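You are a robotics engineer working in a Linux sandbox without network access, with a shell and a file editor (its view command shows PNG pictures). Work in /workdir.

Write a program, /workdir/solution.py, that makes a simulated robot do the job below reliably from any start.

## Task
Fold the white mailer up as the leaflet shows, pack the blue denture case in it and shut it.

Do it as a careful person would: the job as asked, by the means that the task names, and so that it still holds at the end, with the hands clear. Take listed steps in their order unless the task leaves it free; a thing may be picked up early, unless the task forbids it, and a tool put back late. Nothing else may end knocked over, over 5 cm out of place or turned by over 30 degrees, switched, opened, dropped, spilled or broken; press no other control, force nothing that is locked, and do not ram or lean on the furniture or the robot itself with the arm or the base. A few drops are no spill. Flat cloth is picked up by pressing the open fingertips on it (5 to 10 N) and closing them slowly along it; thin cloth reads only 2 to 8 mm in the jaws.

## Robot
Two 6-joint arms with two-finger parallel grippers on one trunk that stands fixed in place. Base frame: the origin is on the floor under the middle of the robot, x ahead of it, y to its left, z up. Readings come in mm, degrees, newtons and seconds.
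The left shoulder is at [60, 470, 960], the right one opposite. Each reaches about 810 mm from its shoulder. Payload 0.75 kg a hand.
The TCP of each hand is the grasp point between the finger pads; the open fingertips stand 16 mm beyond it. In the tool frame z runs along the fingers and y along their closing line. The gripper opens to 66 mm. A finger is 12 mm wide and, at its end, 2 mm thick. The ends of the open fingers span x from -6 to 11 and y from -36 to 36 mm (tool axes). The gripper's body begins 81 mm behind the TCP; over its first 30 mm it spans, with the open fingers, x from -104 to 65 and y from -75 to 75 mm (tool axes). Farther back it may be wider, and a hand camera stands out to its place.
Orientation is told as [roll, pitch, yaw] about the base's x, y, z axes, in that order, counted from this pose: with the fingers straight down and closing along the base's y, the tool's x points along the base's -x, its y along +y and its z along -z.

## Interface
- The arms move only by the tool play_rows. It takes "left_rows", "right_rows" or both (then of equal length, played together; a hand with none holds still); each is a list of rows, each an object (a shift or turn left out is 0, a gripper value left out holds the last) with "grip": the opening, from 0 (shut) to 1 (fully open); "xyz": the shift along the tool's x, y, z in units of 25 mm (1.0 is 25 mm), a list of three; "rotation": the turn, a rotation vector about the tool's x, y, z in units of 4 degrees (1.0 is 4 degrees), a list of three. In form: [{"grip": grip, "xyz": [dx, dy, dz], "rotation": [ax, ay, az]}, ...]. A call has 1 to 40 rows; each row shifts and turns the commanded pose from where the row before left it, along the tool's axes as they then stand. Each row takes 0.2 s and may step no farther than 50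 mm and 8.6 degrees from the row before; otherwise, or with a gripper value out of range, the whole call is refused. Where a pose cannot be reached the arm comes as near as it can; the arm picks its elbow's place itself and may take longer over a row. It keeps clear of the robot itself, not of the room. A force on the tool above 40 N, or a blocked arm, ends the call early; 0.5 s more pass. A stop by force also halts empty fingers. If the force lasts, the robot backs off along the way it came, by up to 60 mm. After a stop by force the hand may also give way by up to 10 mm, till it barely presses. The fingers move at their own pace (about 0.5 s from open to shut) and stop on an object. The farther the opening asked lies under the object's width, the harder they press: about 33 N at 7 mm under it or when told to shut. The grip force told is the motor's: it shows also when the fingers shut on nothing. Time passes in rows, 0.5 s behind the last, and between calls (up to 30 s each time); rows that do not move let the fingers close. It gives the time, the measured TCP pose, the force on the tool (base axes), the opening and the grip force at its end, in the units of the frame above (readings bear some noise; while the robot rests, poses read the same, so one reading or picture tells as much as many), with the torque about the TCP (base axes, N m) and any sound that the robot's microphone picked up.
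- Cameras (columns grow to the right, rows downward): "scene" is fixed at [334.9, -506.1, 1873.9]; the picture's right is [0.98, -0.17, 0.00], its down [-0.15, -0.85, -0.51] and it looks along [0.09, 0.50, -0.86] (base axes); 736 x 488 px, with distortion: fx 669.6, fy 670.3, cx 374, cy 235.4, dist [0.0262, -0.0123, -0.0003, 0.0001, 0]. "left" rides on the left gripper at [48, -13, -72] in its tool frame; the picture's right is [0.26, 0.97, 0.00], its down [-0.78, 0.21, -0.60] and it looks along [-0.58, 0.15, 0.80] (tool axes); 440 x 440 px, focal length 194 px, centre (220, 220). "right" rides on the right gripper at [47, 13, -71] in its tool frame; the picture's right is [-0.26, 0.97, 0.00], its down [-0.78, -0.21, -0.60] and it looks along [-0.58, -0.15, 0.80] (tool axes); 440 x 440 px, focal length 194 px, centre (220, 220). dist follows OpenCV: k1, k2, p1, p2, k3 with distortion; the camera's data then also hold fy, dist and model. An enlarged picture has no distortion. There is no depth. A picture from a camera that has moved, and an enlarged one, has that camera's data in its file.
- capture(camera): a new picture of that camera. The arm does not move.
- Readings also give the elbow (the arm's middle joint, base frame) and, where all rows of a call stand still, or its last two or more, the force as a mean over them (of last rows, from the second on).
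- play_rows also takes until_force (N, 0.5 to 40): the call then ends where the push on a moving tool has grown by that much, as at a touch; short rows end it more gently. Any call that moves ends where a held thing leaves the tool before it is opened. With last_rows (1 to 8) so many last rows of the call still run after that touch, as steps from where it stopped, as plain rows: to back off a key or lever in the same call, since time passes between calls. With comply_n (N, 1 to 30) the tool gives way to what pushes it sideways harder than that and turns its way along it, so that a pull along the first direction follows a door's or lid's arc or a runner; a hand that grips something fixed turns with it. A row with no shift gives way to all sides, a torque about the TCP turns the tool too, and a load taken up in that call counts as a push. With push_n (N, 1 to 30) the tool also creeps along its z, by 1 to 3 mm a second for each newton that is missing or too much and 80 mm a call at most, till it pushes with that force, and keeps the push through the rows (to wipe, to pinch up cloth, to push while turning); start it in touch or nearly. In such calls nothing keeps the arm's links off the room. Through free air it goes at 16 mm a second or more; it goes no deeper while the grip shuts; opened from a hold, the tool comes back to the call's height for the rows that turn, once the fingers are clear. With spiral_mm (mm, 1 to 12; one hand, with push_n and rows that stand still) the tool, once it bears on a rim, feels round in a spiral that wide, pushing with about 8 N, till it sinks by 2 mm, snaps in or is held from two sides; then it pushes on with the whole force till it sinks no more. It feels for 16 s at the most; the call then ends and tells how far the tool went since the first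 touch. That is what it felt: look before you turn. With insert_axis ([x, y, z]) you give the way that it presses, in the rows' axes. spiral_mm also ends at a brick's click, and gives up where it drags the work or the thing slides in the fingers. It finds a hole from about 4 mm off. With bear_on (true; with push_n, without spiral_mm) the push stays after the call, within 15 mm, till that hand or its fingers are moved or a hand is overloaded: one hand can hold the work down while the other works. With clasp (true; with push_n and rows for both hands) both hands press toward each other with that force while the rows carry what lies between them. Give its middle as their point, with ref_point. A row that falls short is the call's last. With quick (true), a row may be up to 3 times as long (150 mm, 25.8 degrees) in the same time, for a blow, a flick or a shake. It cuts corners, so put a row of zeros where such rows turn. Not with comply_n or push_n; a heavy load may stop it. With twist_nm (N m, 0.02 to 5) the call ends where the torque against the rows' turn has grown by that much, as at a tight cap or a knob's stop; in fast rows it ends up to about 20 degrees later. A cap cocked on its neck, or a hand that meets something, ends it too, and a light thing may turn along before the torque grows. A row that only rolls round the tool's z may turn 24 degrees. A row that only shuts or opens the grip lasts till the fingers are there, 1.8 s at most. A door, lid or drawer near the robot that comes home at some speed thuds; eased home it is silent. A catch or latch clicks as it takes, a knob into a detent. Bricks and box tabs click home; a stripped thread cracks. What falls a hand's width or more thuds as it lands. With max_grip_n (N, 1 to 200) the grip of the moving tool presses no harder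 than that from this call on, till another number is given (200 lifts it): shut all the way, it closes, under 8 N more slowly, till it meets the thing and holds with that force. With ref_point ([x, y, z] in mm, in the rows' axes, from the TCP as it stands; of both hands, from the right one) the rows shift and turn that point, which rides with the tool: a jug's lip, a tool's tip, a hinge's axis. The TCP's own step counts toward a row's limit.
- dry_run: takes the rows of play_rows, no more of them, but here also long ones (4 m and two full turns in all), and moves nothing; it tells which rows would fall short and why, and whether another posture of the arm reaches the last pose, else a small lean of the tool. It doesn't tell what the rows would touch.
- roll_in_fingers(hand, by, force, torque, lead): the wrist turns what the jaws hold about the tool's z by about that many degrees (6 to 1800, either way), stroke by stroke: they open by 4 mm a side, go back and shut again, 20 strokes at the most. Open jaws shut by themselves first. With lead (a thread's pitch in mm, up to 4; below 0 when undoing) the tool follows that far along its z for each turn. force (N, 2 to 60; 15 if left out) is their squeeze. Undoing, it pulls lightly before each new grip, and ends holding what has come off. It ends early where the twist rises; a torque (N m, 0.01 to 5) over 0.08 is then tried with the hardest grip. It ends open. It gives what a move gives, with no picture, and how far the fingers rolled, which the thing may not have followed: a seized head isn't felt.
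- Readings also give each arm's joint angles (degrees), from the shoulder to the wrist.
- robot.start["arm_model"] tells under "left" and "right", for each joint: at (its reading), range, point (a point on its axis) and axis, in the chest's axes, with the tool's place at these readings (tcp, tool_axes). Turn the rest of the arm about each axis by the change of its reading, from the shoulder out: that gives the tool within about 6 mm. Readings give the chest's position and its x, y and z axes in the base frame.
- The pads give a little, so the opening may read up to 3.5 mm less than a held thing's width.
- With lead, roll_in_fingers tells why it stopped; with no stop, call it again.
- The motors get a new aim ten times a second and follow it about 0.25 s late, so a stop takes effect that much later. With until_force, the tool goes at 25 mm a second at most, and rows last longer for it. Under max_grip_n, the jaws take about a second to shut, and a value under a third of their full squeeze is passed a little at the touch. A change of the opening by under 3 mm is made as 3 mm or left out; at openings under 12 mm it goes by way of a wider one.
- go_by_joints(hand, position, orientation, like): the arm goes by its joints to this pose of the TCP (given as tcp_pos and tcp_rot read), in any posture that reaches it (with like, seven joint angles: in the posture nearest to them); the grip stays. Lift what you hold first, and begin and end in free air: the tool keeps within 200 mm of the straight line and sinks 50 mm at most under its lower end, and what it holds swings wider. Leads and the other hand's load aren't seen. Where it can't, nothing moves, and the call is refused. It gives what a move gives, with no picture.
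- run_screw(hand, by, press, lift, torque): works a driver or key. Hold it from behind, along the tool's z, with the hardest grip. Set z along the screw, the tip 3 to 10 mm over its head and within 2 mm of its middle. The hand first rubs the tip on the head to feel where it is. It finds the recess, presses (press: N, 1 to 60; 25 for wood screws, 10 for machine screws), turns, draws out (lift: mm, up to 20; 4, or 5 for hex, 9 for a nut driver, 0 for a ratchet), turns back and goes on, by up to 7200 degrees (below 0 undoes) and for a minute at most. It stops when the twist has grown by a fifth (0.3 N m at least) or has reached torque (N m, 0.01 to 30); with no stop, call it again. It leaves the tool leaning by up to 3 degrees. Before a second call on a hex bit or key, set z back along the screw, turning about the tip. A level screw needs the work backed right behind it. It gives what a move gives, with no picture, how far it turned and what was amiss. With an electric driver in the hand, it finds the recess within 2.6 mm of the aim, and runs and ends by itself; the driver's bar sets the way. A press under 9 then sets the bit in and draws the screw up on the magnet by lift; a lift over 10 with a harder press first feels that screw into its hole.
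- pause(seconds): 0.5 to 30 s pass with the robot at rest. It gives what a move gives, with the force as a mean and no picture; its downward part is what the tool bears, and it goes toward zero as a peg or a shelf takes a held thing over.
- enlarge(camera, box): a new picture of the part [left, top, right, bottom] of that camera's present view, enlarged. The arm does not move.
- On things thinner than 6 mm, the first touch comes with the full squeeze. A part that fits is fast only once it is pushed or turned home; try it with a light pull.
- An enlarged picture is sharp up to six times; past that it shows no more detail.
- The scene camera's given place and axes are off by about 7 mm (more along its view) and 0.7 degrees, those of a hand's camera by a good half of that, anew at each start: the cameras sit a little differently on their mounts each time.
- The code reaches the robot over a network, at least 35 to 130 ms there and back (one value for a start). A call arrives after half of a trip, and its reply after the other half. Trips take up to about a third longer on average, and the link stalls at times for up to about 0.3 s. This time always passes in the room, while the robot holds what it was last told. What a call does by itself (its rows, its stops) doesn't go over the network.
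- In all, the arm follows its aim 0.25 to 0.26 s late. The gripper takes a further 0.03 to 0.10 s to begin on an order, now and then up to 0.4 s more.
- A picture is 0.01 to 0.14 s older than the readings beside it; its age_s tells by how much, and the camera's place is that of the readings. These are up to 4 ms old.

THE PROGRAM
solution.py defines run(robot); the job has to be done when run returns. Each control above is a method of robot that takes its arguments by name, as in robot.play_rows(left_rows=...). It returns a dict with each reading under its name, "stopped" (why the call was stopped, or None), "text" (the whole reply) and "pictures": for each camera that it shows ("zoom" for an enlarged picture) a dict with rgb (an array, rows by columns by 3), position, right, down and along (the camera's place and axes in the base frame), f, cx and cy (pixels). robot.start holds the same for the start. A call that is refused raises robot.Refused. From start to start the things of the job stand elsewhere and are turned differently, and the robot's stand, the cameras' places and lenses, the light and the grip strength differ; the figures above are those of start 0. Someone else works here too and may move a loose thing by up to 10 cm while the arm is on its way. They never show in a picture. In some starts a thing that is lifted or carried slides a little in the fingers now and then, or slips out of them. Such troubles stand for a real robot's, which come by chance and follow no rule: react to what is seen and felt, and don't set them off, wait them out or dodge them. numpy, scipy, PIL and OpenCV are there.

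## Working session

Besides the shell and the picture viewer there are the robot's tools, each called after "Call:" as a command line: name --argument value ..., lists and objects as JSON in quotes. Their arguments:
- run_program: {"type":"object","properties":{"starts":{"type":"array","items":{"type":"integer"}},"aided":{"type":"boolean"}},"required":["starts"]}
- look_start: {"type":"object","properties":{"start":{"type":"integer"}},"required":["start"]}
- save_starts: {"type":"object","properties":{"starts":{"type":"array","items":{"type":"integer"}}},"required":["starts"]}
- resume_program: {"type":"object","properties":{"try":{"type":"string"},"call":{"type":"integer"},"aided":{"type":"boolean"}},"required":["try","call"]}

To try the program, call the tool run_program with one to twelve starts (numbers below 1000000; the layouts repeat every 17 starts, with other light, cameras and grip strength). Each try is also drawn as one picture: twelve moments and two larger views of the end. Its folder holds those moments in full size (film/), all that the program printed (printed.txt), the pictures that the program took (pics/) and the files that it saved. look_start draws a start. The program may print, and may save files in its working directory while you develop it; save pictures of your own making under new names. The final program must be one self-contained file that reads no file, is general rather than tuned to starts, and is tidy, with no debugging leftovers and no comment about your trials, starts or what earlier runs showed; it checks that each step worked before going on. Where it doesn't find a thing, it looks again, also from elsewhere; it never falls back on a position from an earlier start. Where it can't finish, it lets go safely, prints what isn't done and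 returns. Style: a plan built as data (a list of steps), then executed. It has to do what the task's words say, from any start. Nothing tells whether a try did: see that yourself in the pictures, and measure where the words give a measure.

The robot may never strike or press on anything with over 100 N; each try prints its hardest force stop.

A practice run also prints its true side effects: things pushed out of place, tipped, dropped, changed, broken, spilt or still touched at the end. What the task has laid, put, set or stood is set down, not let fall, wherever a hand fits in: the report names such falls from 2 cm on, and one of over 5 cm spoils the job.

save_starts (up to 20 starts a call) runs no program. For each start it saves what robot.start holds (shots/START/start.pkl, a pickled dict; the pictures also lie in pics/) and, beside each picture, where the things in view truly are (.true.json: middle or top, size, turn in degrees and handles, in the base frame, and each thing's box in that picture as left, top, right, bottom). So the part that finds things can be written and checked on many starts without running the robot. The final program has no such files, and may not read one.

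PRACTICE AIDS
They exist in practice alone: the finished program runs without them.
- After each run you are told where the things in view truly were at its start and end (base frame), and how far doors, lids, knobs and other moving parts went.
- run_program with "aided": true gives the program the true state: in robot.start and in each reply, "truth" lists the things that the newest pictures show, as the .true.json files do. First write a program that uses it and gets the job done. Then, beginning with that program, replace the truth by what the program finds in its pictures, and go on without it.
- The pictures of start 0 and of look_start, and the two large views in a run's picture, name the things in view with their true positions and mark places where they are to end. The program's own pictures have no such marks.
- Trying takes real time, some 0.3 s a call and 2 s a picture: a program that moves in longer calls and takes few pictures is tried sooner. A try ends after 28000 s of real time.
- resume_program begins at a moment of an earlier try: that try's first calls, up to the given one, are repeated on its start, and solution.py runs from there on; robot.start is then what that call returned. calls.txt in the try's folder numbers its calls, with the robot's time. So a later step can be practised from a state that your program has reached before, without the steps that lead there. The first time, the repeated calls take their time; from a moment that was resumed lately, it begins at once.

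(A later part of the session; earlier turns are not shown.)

View /workdir/runs/067_start66/film.png

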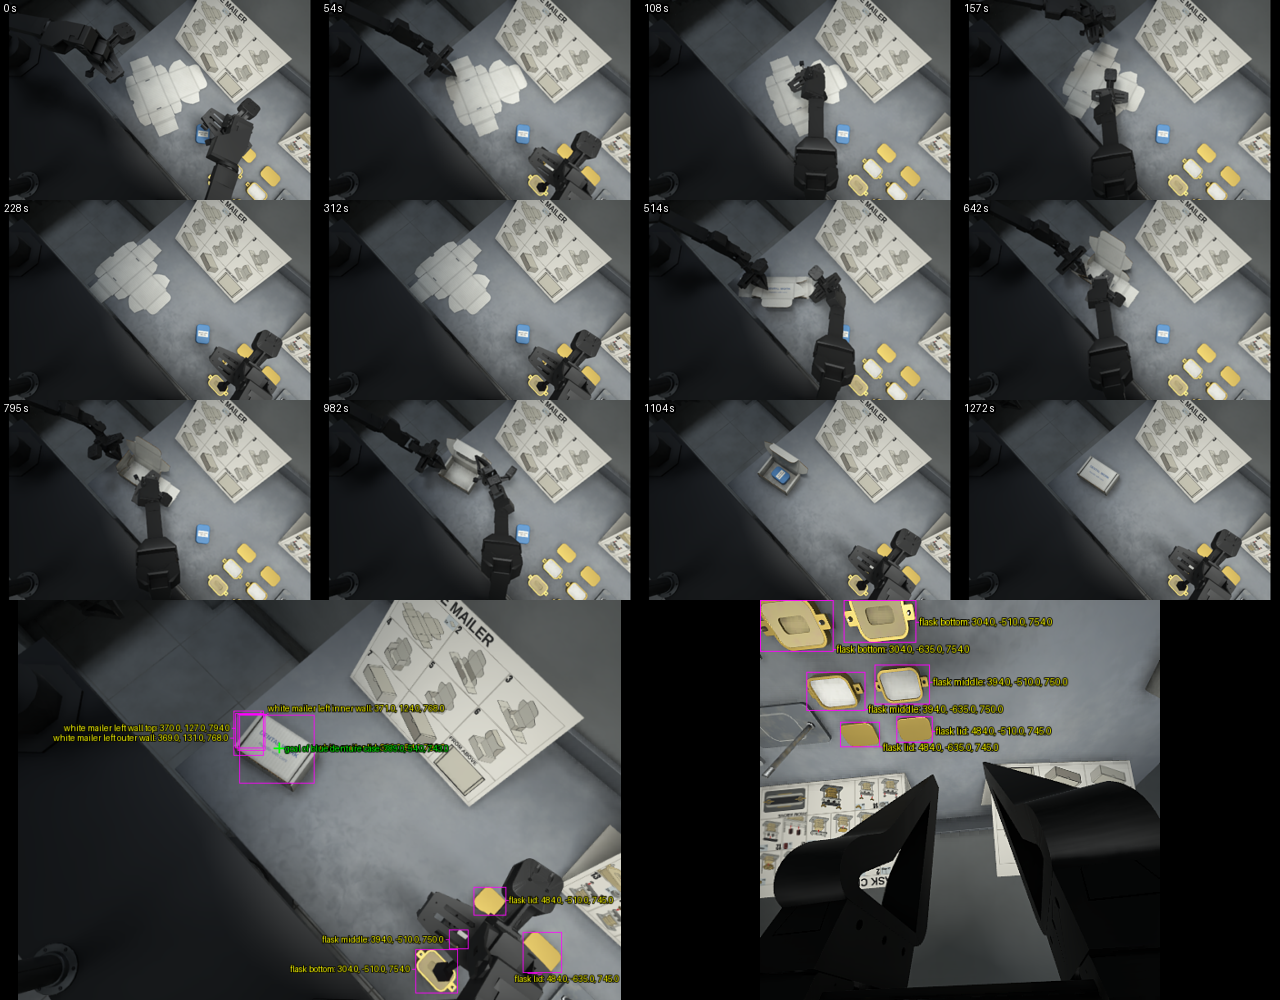

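```bash
cd /workdir && wc -l src/*.py && cat mk.sh && cat src/a_geom.py src/b_model.py
```

```text
   255 src/a_geom.py
   102 src/b_model.py
   247 src/c_arm.py
   254 src/d_eye.py
   208 src/e_ashape.py
   181 src/e_cal.py
   149 src/f_room.py
   218 src/g_job.py
   604 src/h_steps.py
   246 src/i_plan.py
  2464 total
#!/bin/bash
# mk.sh "python settings" [RUN STEP]
cat src/[a-y]*.py dev/har.py > solution.py
echo "$1" >> solution.py
if [ -n "$2" ]; then python3 - "$2" "$3" <<'P'
import sys,pickle,base64,glob
d=glob.glob('runs/'+sys.argv[1]+'*')[0]; n,b=pickle.load(open(d+'/log.pkl','rb'))['snaps'][int(sys.argv[2])]
open('solution.py','a').write(f"RESUME=({sys.argv[2]},{base64.b64encode(b)!r})\n"); print('resume',d,'call',n,len(b))
P
fi
python3 -m py_compile solution.py && rm -rf __pycache__
from dataclasses import dataclass, field, replace
from itertools import islice

import cv2
import numpy as np
from scipy.optimize import least_squares
from scipy.spatial.transform import Rotation

HANDS = ("left", "right")
UP = np.array([0.0, 0.0, 1.0])


# ---------------------------------------------------------------- frames

def unit(v):
    v = np.asarray(v, float)
    return v / np.linalg.norm(v)


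def limited(v, most):
    return v * min(1.0, most / (np.linalg.norm(v) + 1e-9))


def wrap(degrees):
    return (np.asarray(degrees) + 180.0) % 360.0 - 180.0


def cross(a, b):
    return np.array([a[1] * b[2] - a[2] * b[1], a[2] * b[0] - a[0] * b[2], a[0] * b[1] - a[1] * b[0]])


def turn(axis, degrees):
    """Rotation matrix about a unit axis."""
    x, y, z = axis
    k = np.array([[0, -z, y], [z, 0, -x], [-y, x, 0]], float)
    a = np.radians(degrees)
    return np.eye(3) + np.sin(a) * k + (1 - np.cos(a)) * k @ k


def turn_y(degrees):
    c, s = np.cos(np.radians(degrees)), np.sin(np.radians(degrees))
    return np.array([[c, 0, s], [0, 1, 0], [-s, 0, c]])


def turn_z(degrees):
    c, s = np.cos(np.radians(degrees)), np.sin(np.radians(degrees))
    return np.array([[c, -s, 0], [s, c, 0], [0, 0, 1]])


def bearing(v):
    return np.degrees(np.arctan2(v[1], v[0]))


def pose(rotation=np.eye(3), position=(0, 0, 0)):
    t = np.eye(4)
    t[:3, :3], t[:3, 3] = rotation, position
    return t


def level(x, y, height, yaw):
    return pose(turn_z(yaw), (x, y, height))


def slid(frame, x):
    """A level frame, shifted along its own x and y and turned about its z."""
    return frame @ level(x[0], x[1], 0.0, x[2])


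def inverse(t):
    return pose(t[:3, :3].T, -t[:3, :3].T @ t[:3, 3])


def place(t, points):
    return np.asarray(points, float) @ t[:3, :3].T + t[:3, 3]


def rotation_vector(matrix):
    return np.degrees(cv2.Rodrigues(np.ascontiguousarray(matrix))[0].ravel())


def from_rotation_vector(degrees):
    return cv2.Rodrigues(np.radians(np.asarray(degrees, float)))[0]


def aim(along, closing):
    """Tool axes with the fingers along one direction and closing as nearly as can be along another."""
    z = unit(along)
    y = unit(np.asarray(closing, float) - z * (z @ closing))
    return np.stack([cross(y, z), y, z], 1)


def slant(heading, lean):
    """Direction that leans from straight down toward a heading."""
    h, a = np.radians([heading, lean])
    return np.array([np.cos(h) * np.sin(a), np.sin(h) * np.sin(a), -np.cos(a)])


def attitude(heading, lean, roll):
    """Tool axes: fingers leaning from straight down toward a heading; at no roll they close across it."""
    return turn_z(heading) @ turn_y(180 - lean) @ turn_z(roll)


def blend(a, b, share):
    step = rotation_vector(a[:3, :3].T @ b[:3, :3])
    return pose(a[:3, :3] @ from_rotation_vector(step * share), a[:3, 3] + (b[:3, 3] - a[:3, 3]) * share)


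def gap(a, b):
    """Distance and angle between two poses."""
    return np.linalg.norm(a[:3, 3] - b[:3, 3]), np.linalg.norm(rotation_vector(a[:3, :3].T @ b[:3, :3]))


TOOL_DOWN = np.diag([-1.0, 1.0, -1.0])


def read_pose(reply, hand):
    angles = Rotation.from_euler("xyz", reply[hand + "_tcp_rot"], degrees=True)
    return pose(angles.as_matrix() @ TOOL_DOWN, reply[hand + "_tcp_pos"])


def told_angles(t):
    return Rotation.from_matrix(t[:3, :3] @ TOOL_DOWN).as_euler("xyz", degrees=True)


# ---------------------------------------------------------------- the arms' kinematics

SHOULDER = {"left": np.array([60.0, 470.0, 960.0]), "right": np.array([60.0, -470.0, 960.0])}
UPPER_ARM = np.array([59.5, 0.0, 300.0])
FOREARM = 300.0
WRIST_TO_TCP = 200.0
JOINT_LOW = np.array([-175.0, -104.0, 2.0, -175.0, -105.0, -175.0])
JOINT_HIGH = np.array([175.0, 70.0, 178.0, 175.0, 126.0, 175.0])


def chain(hand, q):
    """Tool pose, and a point and an axis for each joint."""
    base = turn_z(q[0])
    shoulder = SHOULDER[hand]
    elbow = shoulder + base @ turn_y(q[1]) @ UPPER_ARM
    fore = base @ turn_y(q[1] + q[2])
    wrist = elbow + FOREARM * fore[:, 2]
    rolled = fore @ turn_z(q[3])
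    tool = rolled @ turn_y(q[4]) @ turn_z(q[5])
    points = np.array([shoulder, shoulder, elbow, wrist, wrist, wrist])
    axes = np.array([UP, base[:, 1], base[:, 1], fore[:, 2], rolled[:, 1], tool[:, 2]])
    return pose(tool, wrist + WRIST_TO_TCP * tool[:, 2]), points, axes


def forward(hand, q):
    return chain(hand, q)[0]


def postures(hand, t):
    """The two wrist postures that give a tool pose; none where the arm is too short."""
    w = t[:3, 3] - WRIST_TO_TCP * t[:3, 2] - SHOULDER[hand]
    out, upper = np.hypot(w[0], w[1]), np.linalg.norm(UPPER_ARM)
    bend = (w @ w - upper ** 2 - FOREARM ** 2) / (2 * upper * FOREARM)
    if abs(bend) >= 1:
        return []
    bend, offset = np.arccos(bend), np.arctan2(UPPER_ARM[0], UPPER_ARM[2])
    lift = np.arctan2(out, w[2]) - np.arctan2(FOREARM * np.sin(bend), upper + FOREARM * np.cos(bend))
    arm = np.degrees([np.arctan2(w[1], w[0]), lift - offset, bend + offset])
    m = (turn_z(arm[0]) @ turn_y(arm[1] + arm[2])).T @ t[:3, :3]
    a, b, c = np.degrees([np.arctan2(m[1, 2], m[0, 2]), np.arccos(np.clip(m[2, 2], -1, 1)),
                          np.arctan2(m[2, 1], -m[2, 0])])
    return [np.r_[arm, a, b, c], np.r_[arm, wrap(a + 180), -b, wrap(c + 180)]]


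def nearest_posture(hand, t, near):
    options = [near + wrap(q - near) for q in postures(hand, t)]
    return min(options, key=lambda q: np.abs(q - near).sum()) if options else None


def gravity_torques(hand, q):
    tool, points, axes = chain(hand, q)
    shoulder, elbow, wrist = points[0], points[2], points[3]
    masses = ((0.8, shoulder + 0.68 * (elbow - shoulder), 2), (0.74, elbow + 0.62 * (wrist - elbow), 3),
              (0.85, wrist + 80 * tool[:3, 2], 5))
    total = np.zeros(6)
    for mass, centre, joints in masses:
        lever = (centre - points[:joints]) / 1000.0
        total[:joints] += 9.81 * mass * (axes[:joints, 1] * lever[:, 0] - axes[:joints, 0] * lever[:, 1])
    return total


# ---------------------------------------------------------------- the fingers

TIP = np.array([3.5, 0.0, 16.0])


def fingertip(finger, opening):
    """The inner edge of a fingertip; finger is +1 or -1 along the tool's y, or 0 for the middle between both."""
    return TIP + (0.0, finger * opening / 2, 0.0)


def finger_edges(finger, opening, depths=np.arange(0.0, 68.0, 1.0)):
    """Points along the four long edges of one finger, or of both."""
    lows, highs = -2.0 - 0.397 * depths, 9.5 + 0.287 * depths
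    inner, outer = opening / 2 + 0.096 * depths, opening / 2 + np.minimum(2.0 + 0.445 * depths, 25.0)
    return np.vstack([np.stack([x, s * y, TIP[2] - depths], 1)
                      for s in ([finger] if finger else [-1, 1]) for x in (lows, highs) for y in (inner, outer)])


HAND_BOXES = np.array([[(-19, 19), (-75, 75), (-102, -74)], [(-116, 12), (-28, 28), (-137, -93)],
                       [(19, 65), (-38, 38), (-100, -70)], [(-29, 29), (-29, 29), (-225, -134)],
                       [(-22, 24), (-50, 50), (-74, -25)]], float)
HAND_BODY = np.vstack([np.stack(np.meshgrid(*(np.linspace(*span, 3) for span in box)), -1).reshape(-1, 3)
                       for box in HAND_BOXES[:4]])
PLATE_X, PLATE_Z = 185.0, 833.0
ARM_RADIUS = 32.0


def hand_gap(tool, points, opening=None):
    """The distance between the hand's body, with the fingers if their opening is given, and the nearest of some points."""
    boxes, local = HAND_BOXES, place(inverse(tool), points)[:, None]
    if opening is not None:
        boxes = np.vstack([boxes, [[(-12, 17), (-opening / 2 - 12, opening / 2 + 12), (-25, TIP[2])]]])
    return np.linalg.norm(np.maximum(np.maximum(boxes[..., 0] - local, local - boxes[..., 1]), 0), axis=2).min()


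def arm_points(hand, q):
    """Points of the hand's body, and points along the middle of the links."""
    tool, joints, _ = chain(hand, q)
    return place(tool, HAND_BODY), np.vstack([np.linspace(joints[3], joints[2], 8), np.linspace(joints[2], joints[0], 6)])


def room(hand, q, height):
    """The least room that a posture leaves to its limits (degrees), to the bench and to the trunk's plate (mm)."""
    body, links = arm_points(hand, q)

    def off_plate(points):
        return np.maximum(points[:, 0] - PLATE_X, points[:, 2] - PLATE_Z).min()

    return min((q - JOINT_LOW).min(), (JOINT_HIGH - q).min(), q[2] - 15.0, q[4] - 6.0, 135.0 - abs(q[3]),
               body[:, 2].min() - height, off_plate(body) - 5.0, off_plate(links[:10]) - ARM_RADIUS - 5.0)


def within_reach(hand, tool, point):
    """The tool pose itself or, where the arm is too short for it, the same leant a little about its working point."""
    pivot = place(tool, point)
    axis = unit(cross(tool[:3, 2], pivot - SHOULDER[hand]))
    for degrees in np.arange(0.0, 16.0, 0.5):
        r = turn(axis, degrees)
        leant = pose(r, pivot - r @ pivot) @ tool
        if any(q[1] < JOINT_HIGH[1] - 4.5 and q[2] > 20 for q in postures(hand, leant)):
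            return leant
    return tool


def easy_posture(hand, tool, margin=4.0):
    """The posture with the wrist bent forward, if the tool pose can be reached so."""
    options = postures(hand, tool)
    if options and (options[0] > JOINT_LOW + margin).all() and (options[0] < JOINT_HIGH - margin).all():
        return options[0]
    return None


# ---------------------------------------------------------------- the mailer
# Mailer frame: origin on the bench under the middle of the floor panel, x toward the right wall,
# y toward the lid, z up. Outlines run anticlockwise on the flat blank.

CARD = 2.9
FLOOR_X, FLOOR_Y, WALL = 78.2, 51.5, 53.0
EAR_X, WING_X, LID_Y, TUCK_Y = 75.0, 67.0, 104.5, 204.0
TOP_X, INNER_X, INNER_END = 131.3, 138.2, 189.1


def mirrored(points, sx=1, sy=1):
    points = np.array(points, float) * (sx, sy)
    return points if sx * sy > 0 else points[::-1]


def both_halves(right_half):
    return np.vstack([mirrored(right_half), mirrored(right_half, -1)])


def mailer_panels():
    """name: (parent, point on the crease, direction away from the crease, outline)."""
    notch = [(11.0 * np.sin(a), -104.4 + 11.0 * np.cos(a)) for a in np.radians([15, 45, 70, 90])]
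    corner = [(41 + 22.0 * np.cos(a), 227.6 + 22.0 * np.sin(a)) for a in np.radians([0, 22, 45, 68, 90])]
    ear = [(EAR_X, 54.9), (118.4, 54.9), (122.5, 58.9), (122.5, 86.6), (97.3, 100.9), (EAR_X, 102.4)]
    wing = [(WING_X, 107.1), (76, 108.4), (84.2, 112.9), (93.9, 122.3), (103.4, 134.9), (111.2, 149.3),
            (111.2, 181.0), (WING_X, 197.1)]
    panels = {
        "floor": (None, (0, 0), (1, 0), both_halves([(FLOOR_X, -FLOOR_Y), (FLOOR_X, FLOOR_Y)])),
        "front": ("floor", (0, -FLOOR_Y), (0, -1), both_halves(notch + [(75.5, -104.4), (75.5, -FLOOR_Y)])),
        "back": ("floor", (0, FLOOR_Y), (0, 1), both_halves([(75.5, FLOOR_Y), (75.5, LID_Y)])),
        "lid": ("back", (0, LID_Y), (0, 1), both_halves([(68.3, LID_Y), (68.3, TUCK_Y)])),
        "tuck": ("lid", (0, TUCK_Y), (0, 1), both_halves([(63.0, TUCK_Y)] + corner)),
    }
    for side, s in (("left", -1), ("right", 1)):
        outer = [(FLOOR_X, -52.9), (131.9, -52.9), (131.9, 52.9), (FLOOR_X, 52.9)]
        top = [(TOP_X, -48.9), (INNER_X, -48.7), (INNER_X, 48.7), (TOP_X, 48.9)]
        inner = [(INNER_X, -48.7), (INNER_END, -45.9), (INNER_END, 45.9), (INNER_X, 48.7)]
        panels[side + " outer"] = ("floor", (s * FLOOR_X, 0), (s, 0), mirrored(outer, s))
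        panels[side + " top"] = (side + " outer", (s * TOP_X, 0), (s, 0), mirrored(top, s))
        panels[side + " inner"] = (side + " top", (s * INNER_X, 0), (s, 0), mirrored(inner, s))
        panels[side + " front ear"] = ("front", (s * EAR_X, 0), (s, 0), mirrored(ear, s, -1))
        panels[side + " back ear"] = ("back", (s * EAR_X, 0), (s, 0), mirrored(ear, s))
        panels[side + " wing"] = ("lid", (s * WING_X, 0), (s, 0), mirrored(wing, s))
    return panels


PANELS = mailer_panels()
CREASES = tuple(name for name in PANELS if name != "floor")
SLOTS = [mirrored([(69.6, -11), (69.6, 11), (74.1, 11), (74.1, -11)], s) for s in (-1, 1)]


def panel_frames(angles):
    """For each panel the map from flat-blank coordinates into the mailer frame."""
    frames = {}
    for name, (parent, point, away, _) in PANELS.items():
        if parent is None:
            frames[name] = np.eye(4)
            continue
        r = turn((away[1], -away[0], 0), angles.get(name, 0.0))
        pivot = np.array([point[0], point[1], CARD / 2])
        frames[name] = frames[parent] @ pose(r, pivot - r @ pivot)
    return frames


def inside_outline(outline, points):
    a, b = outline[:, None], np.roll(outline, -1, 0)[:, None]
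    x, y = points[None, :, 0], points[None, :, 1]
    spans = (a[..., 1] > y) != (b[..., 1] > y)
    at = a[..., 0] + (y - a[..., 1]) * (b[..., 0] - a[..., 0]) / (b[..., 1] - a[..., 1] + 1e-9)
    return (spans & (x < at)).sum(0) % 2 == 1


def on_blank(points):
    return np.any([inside_outline(p[3], points) for p in PANELS.values()], 0)


def outline_samples(spacing=5.0):
    """Points along every panel's outline: panel index, point, outward normal, and whether the edge is a cut one."""
    rows = []
    loops = [(i, p[3]) for i, p in enumerate(PANELS.values())] + [(0, slot) for slot in SLOTS]
    for index, loop in loops:
        for a, b in zip(loop, np.roll(loop, -1, 0)):
            length = np.linalg.norm(b - a)
            count = max(1, int(length / spacing))
            normal = np.array([b[1] - a[1], a[0] - b[0]]) / length
            rows += [(index, *(a + (b - a) * (k + 0.5) / count), *normal) for k in range(count)]
    rows = np.array(rows)
    panel, points, normals = rows[:, 0].astype(int), rows[:, 1:3], rows[:, 3:5]
    beyond = points + 0.8 * normals
    in_slot = np.any([inside_outline(slot, beyond) for slot in SLOTS], 0)
    return panel, points, normals, ~on_blank(beyond) | in_slot


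OUTLINE = outline_samples(3.0)


def box_points(box, angles):
    """Points on the edges of all panels of the mailer as it stands."""
    frames, flat = list(panel_frames(angles).values()), np.c_[OUTLINE[1], np.full(len(OUTLINE[1]), CARD / 2)]
    return np.vstack([place(box @ frame, flat[OUTLINE[0] == k][::3]) for k, frame in enumerate(frames)])
```

```bash
cd /workdir && cat src/c_arm.py
```

```text
# ---------------------------------------------------------------- moving the arms

SAG = np.array([0.0, 0.15, 0.15, 1.0, 0.6, 0.0])  # degrees per N m of the arm's own weight
STIFFNESS = np.radians([43.0, 265.0, 227.0, 10.0, 37.0, 10.0])  # N m per degree
STICTION = np.array([0.21, 0.15, 0.3, 0.13, 0.1, 0.28])  # degrees
STICTION_PER_LOAD = np.array([0.0, 0.068, 0.0, 0.0, 0.0, 0.0])
ROW_MM, ROW_DEGREES, MOST_ROWS = 48.0, 8.3, 40
NO_PUSH, NO_AID = np.zeros(3), np.zeros(6)


class Failure(Exception):
    """A step could not be done."""


class Slip(Failure):
    """Something has left the fingers."""


@dataclass
class Way:
    """A pose on a hand's way, the force that its fingertip is to exert there and the pace of getting there."""
    tool: np.ndarray
    push: np.ndarray = field(default_factory=lambda: NO_PUSH)
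    pace: float = 25.0
    opening: float = None
    aid: np.ndarray = field(default_factory=lambda: NO_AID)


class Arm:
    """One arm: its readings, its commanded pose, and how its soft joints lag behind their command."""

    def __init__(self, hand, reply):
        self.hand = hand
        self.side = -1 if hand == "left" else 1
        self.offsets = np.zeros(6)
        self.read(reply)
        self.goal = self.joints
        self.command = forward(hand, self.reading)
        self.trim = np.zeros(6)
        self.sense = np.zeros(6)
        self.load = NO_AID
        self.point = TIP
        self.opening = 66.0
        self.home = np.array([25.0 * self.side, -22.0, 112.0, 0.0, 75.0, 0.0])

    def read(self, reply):
        a, s = reply[self.hand + "_joint angles"], self.side
        coarse = np.array([s * a[0], a[1], a[3], s * a[4], a[5], s * a[6]])
        fine = nearest_posture(self.hand, read_pose(reply, self.hand), coarse)
        self.reading = (coarse + fine) / 2 if fine is not None and np.abs(fine - coarse).max() < 0.2 else coarse
        self.width = reply[self.hand + "_grip_width"]
        self.force = np.array(reply[self.hand + "_contact_force"])

    @property
    def joints(self):
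        return self.reading + self.offsets

    @property
    def tool(self):
        return forward(self.hand, self.joints)

    @property
    def aimed(self):
        return forward(self.hand, self.goal)

    def correct(self, offsets):
        """Take up a better knowledge of how the joints stand against their readings."""
        self.goal, self.offsets = self.goal + offsets - self.offsets, offsets

    def restart(self, moving):
        """After a stop the command is the measured pose; an arm that was moving goes on from there."""
        self.command = forward(self.hand, self.reading)
        if moving:
            self.goal, self.load, self.trim = self.joints, NO_AID, np.zeros(6)

    def told_joints(self, q):
        s = self.side
        return [float(v) for v in (s * q[0], q[1], 0.0, q[2], s * q[3], q[4], s * q[5])]

    def order(self, q, load=NO_AID):
        """The joint command under which the arm rests at q, with its joints wound up by a load."""
        weight = gravity_torques(self.hand, q)
        lag = SAG * weight - self.sense * (STICTION + STICTION_PER_LOAD * np.abs(weight))
        return np.clip(q - self.offsets - lag + load, JOINT_LOW + 0.3, JOINT_HIGH - 0.3)

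    def levers(self, q):
        """How the working point moves with each joint, in metres for a radian."""
        tool, points, axes = chain(self.hand, q)
        return np.cross(axes, place(tool, self.point) - points) / 1000.0

    def stiffness(self):
        """Newtons for each millimetre that the working point is pushed aside."""
        levers = self.levers(self.goal)
        return np.linalg.inv(1000.0 * levers.T @ (levers * np.radians(1.0) / STIFFNESS[:, None]))

    def miss(self):
        return place(self.aimed, self.point) - place(self.tool, self.point)

    def trace(self, ways):
        """Joint postures, loads and openings along a way, one for each row."""
        out, q, tool, load = [], self.goal, self.aimed, self.load
        for way in ways:
            far, turned = gap(tool, way.tool)
            count = int(max(1, np.ceil(far / way.pace - 0.01), np.ceil(turned / 6.0)))
            for k in range(1, count + 1):
                q = nearest_posture(self.hand, within_reach(self.hand, blend(tool, way.tool, k / count), self.point), q)
                if q is None or (q < JOINT_LOW).any() or (q > JOINT_HIGH).any():
                    raise Failure(f"the {self.hand} arm cannot follow its way")
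                wanted = self.levers(q) @ way.push / STIFFNESS + way.aid
                out.append((q, load + (wanted - load) * k / count, way.opening))
            tool, load = way.tool, wanted
        return out

    def sweep(self, q, opening=None, lift=0.0):
        """A trace straight through joint space, raised where the fingers would dip, and arched by some lift."""
        start, end = self.aimed, forward(self.hand, q)
        far, turned = gap(start, end)
        self.trim = np.zeros(6)
        count = int(max(1, np.ceil((far + 2 * lift) / 36.0), np.ceil(turned / 7.0), np.ceil(np.abs(q - self.goal).max() / 7.0)))
        out = []
        for share in np.arange(1, count + 1) / count:
            between = self.goal + (q - self.goal) * share
            tip = place(forward(self.hand, between), TIP)
            dip = (1 - share) * place(start, TIP)[2] + share * place(end, TIP)[2] - tip[2]
            rise = max(dip, 0.0) + lift * max(np.sin(np.pi * share), 0.0) ** 0.7
            between[1] -= np.degrees(rise / np.linalg.norm((tip - SHOULDER[self.hand])[:2]))
            out.append((between, NO_AID, opening))
        return out

    def rows(self, trace):
        """Rows that take the arm along a trace; the arm's state is moved on to its end."""
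        rows = []
        for q, load, opening in trace:
            self.sense = np.where(np.abs(q - self.goal) > 0.04, np.sign(q - self.goal), self.sense)
            self.goal, self.load = q, load
            start, end = self.command, forward(self.hand, self.order(q, load))
            end = pose(from_rotation_vector(self.trim[3:]) @ end[:3, :3], end[:3, 3] + self.trim[:3])
            far, turned = gap(start, end)
            count = int(max(1, np.ceil(far / ROW_MM), np.ceil(turned / ROW_DEGREES)))
            for k in range(1, count + 1):
                target = blend(start, end, k / count)
                step = inverse(self.command) @ target
                rows.append({"xyz": [float(v) for v in step[:3, 3] / 25.0],
                             "rotation": [float(v) for v in rotation_vector(step[:3, :3]) / 4.0]})
                self.command = target
            if opening is not None:
                self.opening = opening
                rows[-count]["grip"] = float(np.clip(opening / 66.0, 0.0, 1.0))
        return rows


class Rig:
    """Both arms."""

    def __init__(self, robot):
        self.robot = robot
        self.arms = {hand: Arm(hand, robot.start) for hand in HANDS}
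        self.calls = self.clicks = 0

    def take(self, reply):
        self.calls += 1
        self.clicks += "click" in reply["text"]
        for arm in self.arms.values():
            arm.read(reply)
        return reply

    def play(self, traces, **options):
        rows = {hand: self.arms[hand].rows(trace) for hand, trace in traces.items()}
        length = max(len(r) for r in rows.values())
        for first in range(0, length, MOST_ROWS):
            part = {hand + "_rows": (r + [{"xyz": [0, 0, 0]}] * (length - len(r)))[first:first + MOST_ROWS]
                    for hand, r in rows.items()}
            reply = self.take(self.robot.play_rows(**part, **options))
            if reply["stopped"] or "out of reach" in reply["text"]:
                for hand in HANDS if reply["stopped"] else traces:
                    self.arms[hand].restart(hand in traces)
                if "held thing left" in reply["text"]:
                    self.take(self.robot.pause(seconds=1.0))
                    raise Slip("a thing has slipped from the fingers")
                raise Failure("an arm was stopped on its way")

    def move(self, hand, *ways, **options):
        self.play({hand: self.arms[hand].trace(ways)}, **options)

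    def sweep(self, hand, q, opening=None):
        self.play({hand: self.arms[hand].sweep(q, opening)})

    def follow(self, hand, ways, every=2, most=5.0):
        self.follow_together({hand: ways}, every, most)

    def follow_together(self, ways, every=2, most=5.0):
        """Go along ways against a resistance, helping each joint that lags with up to the most force.
        What only lay between open fingers may leave them on the way."""
        aids, count = dict.fromkeys(ways, NO_AID), len(next(iter(ways.values())))
        for first in [*range(0, count, every), count - 1]:
            part = {hand: [replace(way, aid=aids[hand]) for way in ways[hand][first:first + every]] for hand in ways}
            try:
                self.play({hand: self.arms[hand].trace(part[hand]) for hand in ways})
            except Slip:
                if any(self.arms[hand].opening == 0 for hand in ways):
                    raise
                self.play({hand: arm.trace(part[hand][-1:]) if hand in ways else [(arm.goal, arm.load, None)]
                           for hand, arm in self.arms.items()})
            for hand in ways:
                arm = self.arms[hand]
                bound = most * np.maximum(np.linalg.norm(arm.levers(arm.goal), axis=1), 0.03) / STIFFNESS
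                aids[hand] = np.clip(aids[hand] + 0.7 * (arm.goal - arm.joints), -bound, bound)

    def lean(self, hand, tool, force):
        """Come into touch and bear on, without sliding aside; gives the force that keeps it from sliding."""
        arm, extra = self.arms[hand], NO_PUSH
        self.move(hand, Way(tool, pace=4.0), Way(tool, 0.3 * force))
        level = np.array([1.0, 1.0, 0.0])
        first = arm.miss()
        for share in (0.65, 1.0, 1.0, 1.0):
            self.move(hand, Way(tool, share * force + extra), Way(tool, share * force + extra))
            slid = (arm.miss() - first) * level
            if share == 1.0 and np.linalg.norm(slid) < 1.5:
                break
            extra = limited(extra + 0.7 * level * (arm.stiffness() @ slid), 4.0)
        return extra

    def settle(self, hand):
        """In free air, trim the command until the fingertip is where it is meant to be."""
        arm = self.arms[hand]
        for within in (0.8, 1.5, 2.2, 3.5):
            if np.linalg.norm(arm.miss()) < within:
                break
            miss = arm.goal - arm.joints
            off = np.abs(miss) > 0.06
            short, aimed = forward(hand, arm.goal - miss * off), arm.aimed
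            arm.trim = arm.trim + np.r_[aimed[:3, 3] - short[:3, 3], rotation_vector(aimed[:3, :3] @ short[:3, :3].T)]
            arm.sense = np.where(off, np.sign(miss), arm.sense)
            self.play({hand: [(arm.goal, arm.load, None)]})

    def jump(self, hand, q):
        """Go by joints, through free air."""
        arm = self.arms[hand]
        arm.trim, arm.sense = np.zeros(6), np.sign(q - arm.joints)
        order = arm.order(q)
        target = forward(hand, order)
        self.take(self.robot.go_by_joints(hand=hand, position=[float(v) for v in target[:3, 3]],
                                          orientation=[float(v) for v in told_angles(target)],
                                          like=arm.told_joints(order)))
        arm.command, arm.goal, arm.load = target, q, NO_AID
```

```bash
cd /workdir && cat src/i_plan.py
```

```text
# ---------------------------------------------------------------- getting to know the bench

def park_arms(bench):
    """Each arm gets the resting place from which it hides the least of the bench."""
    for hand, arm in bench.rig.arms.items():
        swings = (25, 10, -10, -30, -50) if hand == "right" else (25, 10, 0)
        options = [np.r_[arm.side * swing, arm.home[1:]] for swing in swings]
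        arm.home = options[np.argmin([bench.eyes.hidden_share(hand, q, BENCH_HEIGHT) + 0.01 * k for k, q in enumerate(options)])]
        bench.rig.jump(hand, arm.home)


def calibrate(bench, count):
    """Each hand looks at the flat blank from many sides; that tells how its joints and its camera truly stand."""
    eyes, rig = bench.eyes, bench.rig
    lie = eyes.find_blank()
    bench.box = eyes.lies[lie]
    for hand in HANDS:
        for _ in range(3):
            sights = []
            for q in eyes.viewpoints(hand, eyes.lies[lie], count, len(eyes.sights)):
                rig.sweep(hand, q, 0)
                sights.append(Sight(hand, rig.arms[hand].reading, eyes.hand_view(hand), lie))
                eyes.measure(sights[-1])
            bench.rest(hand)
            sights, lie = [sight for sight in sights if sight.blank is not None], eyes.find_blank()
            eyes.sights += [sight for sight in sights if sight.lie == lie]
            if sum(sight.lie == lie and sight.hand == hand for sight in eyes.sights) >= 0.6 * count:
                break
        else:
            raise Failure(f"the {hand} hand's camera does not find the mailer")
    if eyes.adjust() > 2.0:
        raise Failure("the cameras do not agree")
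    eyes.place_scene()
    bench.box = eyes.lies[lie]


def locate_case(bench):
    """Finds the case: with the scene camera, or else with the hands' cameras from here and there."""
    eyes = bench.eyes
    if bench.case_seen_at == bench.rig.calls:
        return
    case = find_case(eyes.overview(), bench.box[2, 3])[0]
    if case is not None and bench.see_case(eyes.close_up(place(case, CASE_HULL), 70.0)):
        return
    for hand, swing in (("right", 35), ("right", 12), ("right", 58), ("left", -35), ("left", -12)):
        bench.sweep(hand, np.array([swing, 5.0, 85.0, 0.0, 85.0, 0.0]), 66)
        found = bench.see_case(eyes.hand_view(hand))
        bench.rest(hand)
        if found:
            return
    raise Failure("the case is not to be seen")


def survey(bench):
    eyes = bench.eyes
    for sight in eyes.sights:
        sight.view.frame = eyes.lies[sight.lie] @ inverse(sight.blank)
    locate_case(bench)
    scene = eyes.overview()
    edge = find_bench_edge([sight.view for sight in eyes.sights] + [scene], bench.box)
    if edge is None:
        raise Failure("the bench's edge is not to be seen")
    bench.room = Room(scene, edge, bench.box, bench.case)


# ---------------------------------------------------------------- checking the steps

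def case_is_clear(bench):
    bench.look()
    locate_case(bench)
    return bench.room.gap(bench.room.work_zone(bench.box), bench.case, CASE_RING) > 3 and in_reach(bench.case, -12)


def overhangs(bench):
    bench.look()
    off = inverse(bench.room.overhang) @ bench.box
    return abs(off[0, 3]) < 18 and abs(off[1, 3]) < 7 and abs(bearing(off[:, 0])) < 4.5


def is_near(bench, goal, far, turned):
    bench.look()
    return (np.array(gap(bench.box, goal)) < (far, turned)).all()


def is_aslant(bench):
    return is_near(bench, bench.room.slant, 32, 9)


def is_at_work(bench):
    """Once the lid hangs over the front wall, the mailer stays where it is."""
    return is_near(bench, bench.room.work, 15, 7) or bench.angles["lid"] > 20


def folded(least, *creases):
    def check(bench, *_):
        bench.look()
        return all(bench.angles[crease] > least for crease in creases)
    return check


def side_is_home(bench, hand):
    bench.look()
    return is_locked(bench.angles, hand) and hand in bench.pressed


def is_packed(bench):
    bench.look()
    locate_case(bench)
    return bench.in_box(bench.case)


def lies_within(*half_size):
    def check(bench):
        return is_packed(bench) and (np.abs(place(inverse(bench.box) @ bench.case, CASE_RING)[:, :2] - CASE_MIDDLE) < half_size).all()
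    return check


def tuck_is_ready(bench):
    """Folding the tuck also bends the lid back, which the wings need to pass over the side walls."""
    return folded(52, "tuck")(bench) and bench.angles["lid"] < -2


def is_shut(bench):
    bench.look()
    return bench.angles["lid"] > 86 and bench.angles["tuck"] > 70


# ---------------------------------------------------------------- the plan

@dataclass
class Step:
    """Something to do until its check holds; a step with no check is done once it has run through.
    The steps that it needs are checked before each try, and done again if need be; twice over, as one may undo another."""
    name: str
    act: object
    check: object = None
    arguments: tuple = ()
    needs: tuple = ()
    tries: int = 4


CLEAR = Step("slide the case out of the way", clear_case, case_is_clear)
OVERHANG = Step("slide the mailer to the bench's edge", lambda bench: slide_blank(bench, bench.room.overhang), overhangs,
                needs=(CLEAR,), tries=8)
ASLANT = Step("turn the lid toward the left hand", lambda bench: carry_to(bench, bench.room.slant), is_aslant)
AT_WORK = Step("set the mailer between the hands", lambda bench: carry_to(bench, bench.room.work), is_at_work)
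PACKED = Step("pack the case", pack_case, is_packed, needs=(AT_WORK,), tries=8)
TUCK = Step("fold the tuck", fold_tuck, tuck_is_ready, needs=(AT_WORK,))
ALONG = Step("turn the case along the box", turn_case, lies_within(56, 38), needs=(PACKED, AT_WORK), tries=6)
CLEAR_OF_FLAPS = replace(ALONG, check=lies_within(60, 41))

PLAN = [
    Step("park the arms", park_arms),
    Step("calibrate on the flat mailer", calibrate, None, (11,)),
    Step("survey the bench", survey),
    CLEAR,
    OVERHANG,
    Step("calibrate at the place of work", calibrate, None, (6,)),
    Step("fold the front wall up", fold_front, folded(70, "front"), needs=(CLEAR, OVERHANG)),
    Step("raise the back wall", raise_back, folded(30, "back"), needs=(ASLANT,)),
    Step("fold the back wall up", fold_back, folded(72, "back"), needs=(ASLANT,)),
    AT_WORK,
    Step("fold the left ears in", fold_ears, folded(72, "left back ear", "left front ear"), ("left",), (AT_WORK,)),
    Step("fold the right ears in", fold_ears, folded(72, "right back ear", "right front ear"), ("right",), (AT_WORK,)),
    Step("roll the left wall over its ears", fold_side, side_is_home, ("left",), (AT_WORK,)),
    Step("roll the right wall over its ears", fold_side, side_is_home, ("right",), (AT_WORK,)),
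    TUCK,
    PACKED,
    ALONG,
    Step("fold the left wing", fold_wing, folded(70, "left wing"), ("left",), (AT_WORK, TUCK, CLEAR_OF_FLAPS)),
    Step("fold the right wing", fold_wing, folded(70, "right wing"), ("right",), (AT_WORK, TUCK, CLEAR_OF_FLAPS)),
    Step("shut the lid", shut_lid, is_shut, needs=(AT_WORK,)),
]


def attempt(bench, action, *arguments, **options):
    try:
        action(*arguments, **options)
    except (Failure, bench.rig.robot.Refused):
        return False
    return True


def free_hand(bench, hand):
    """Lets go and draws the hand back the way it points. If the mailer comes along, it is put back for another try."""
    rig, arm = bench.rig, bench.rig.arms[hand]
    tool, back = arm.tool, bench.backward(arm.tool)
    holding = arm.opening < arm.width - 1.5
    for opening in (min(63, arm.width + 14) if holding else arm.width, 0, 12, 66):
        attempt(bench, rig.move, hand, Way(tool), Way(tool, opening=opening), Way(tool), max_grip_n=200)
        seen = attempt(bench, bench.look)
        attempt(bench, bench.withdraw, hand, [35 * back], rest=False)
        if not seen or attempt(bench, bench.confirm, 14):
            break
        attempt(bench, rig.move, hand, Way(tool, pace=12.0))
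    for offsets in ([25 * back, 40 * back + (0, 0, 40)], [(0, 0, 70)]):
        if attempt(bench, bench.withdraw, hand, offsets, rest=False):
            break


def let_go(bench):
    """Puts back what is carried, frees the hands, the one that holds the mailer down last, and takes them to rest."""
    if bench.taken_from is not None and holds_case(bench, "right"):
        attempt(bench, put_case_back, bench)
    bench.taken_from = None
    for hand in sorted(bench.busy, key=lambda hand: bench.rig.arms[hand].force[2]):
        free_hand(bench, hand)
    bench.busy.clear()
    for hand, arm in bench.rig.arms.items():
        if bench.box is not None:
            attempt(bench, bench.rest, hand)
        attempt(bench, bench.rig.jump, hand, arm.home)


def carry_out(bench, step):
    """Does a step, and again where it has not worked; gives None or what went wrong last."""
    trouble = None
    for tries in range(step.tries + 1):
        try:
            if step.check and step.check(bench, *step.arguments):
                return None
            if tries < step.tries:
                for need in 2 * step.needs:
                    if carry_out(bench, need):
                        return "could not " + need.name
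                step.act(bench, *step.arguments)
                if not step.check:
                    return None
                trouble = "it did not hold"
        except (Failure, bench.rig.robot.Refused) as error:
            trouble = str(error)
            print(f"{step.name}: {trouble}")
            let_go(bench)
    return trouble


def run(robot):
    bench = Bench(robot)
    for index, step in enumerate(PLAN):
        trouble = carry_out(bench, step)
        if trouble:
            print(f"Stopped ({trouble}). Not done: " + "; ".join(rest.name for rest in PLAN[index:]) + ".")
            return
    print("The mailer is folded, packed and shut.")
```

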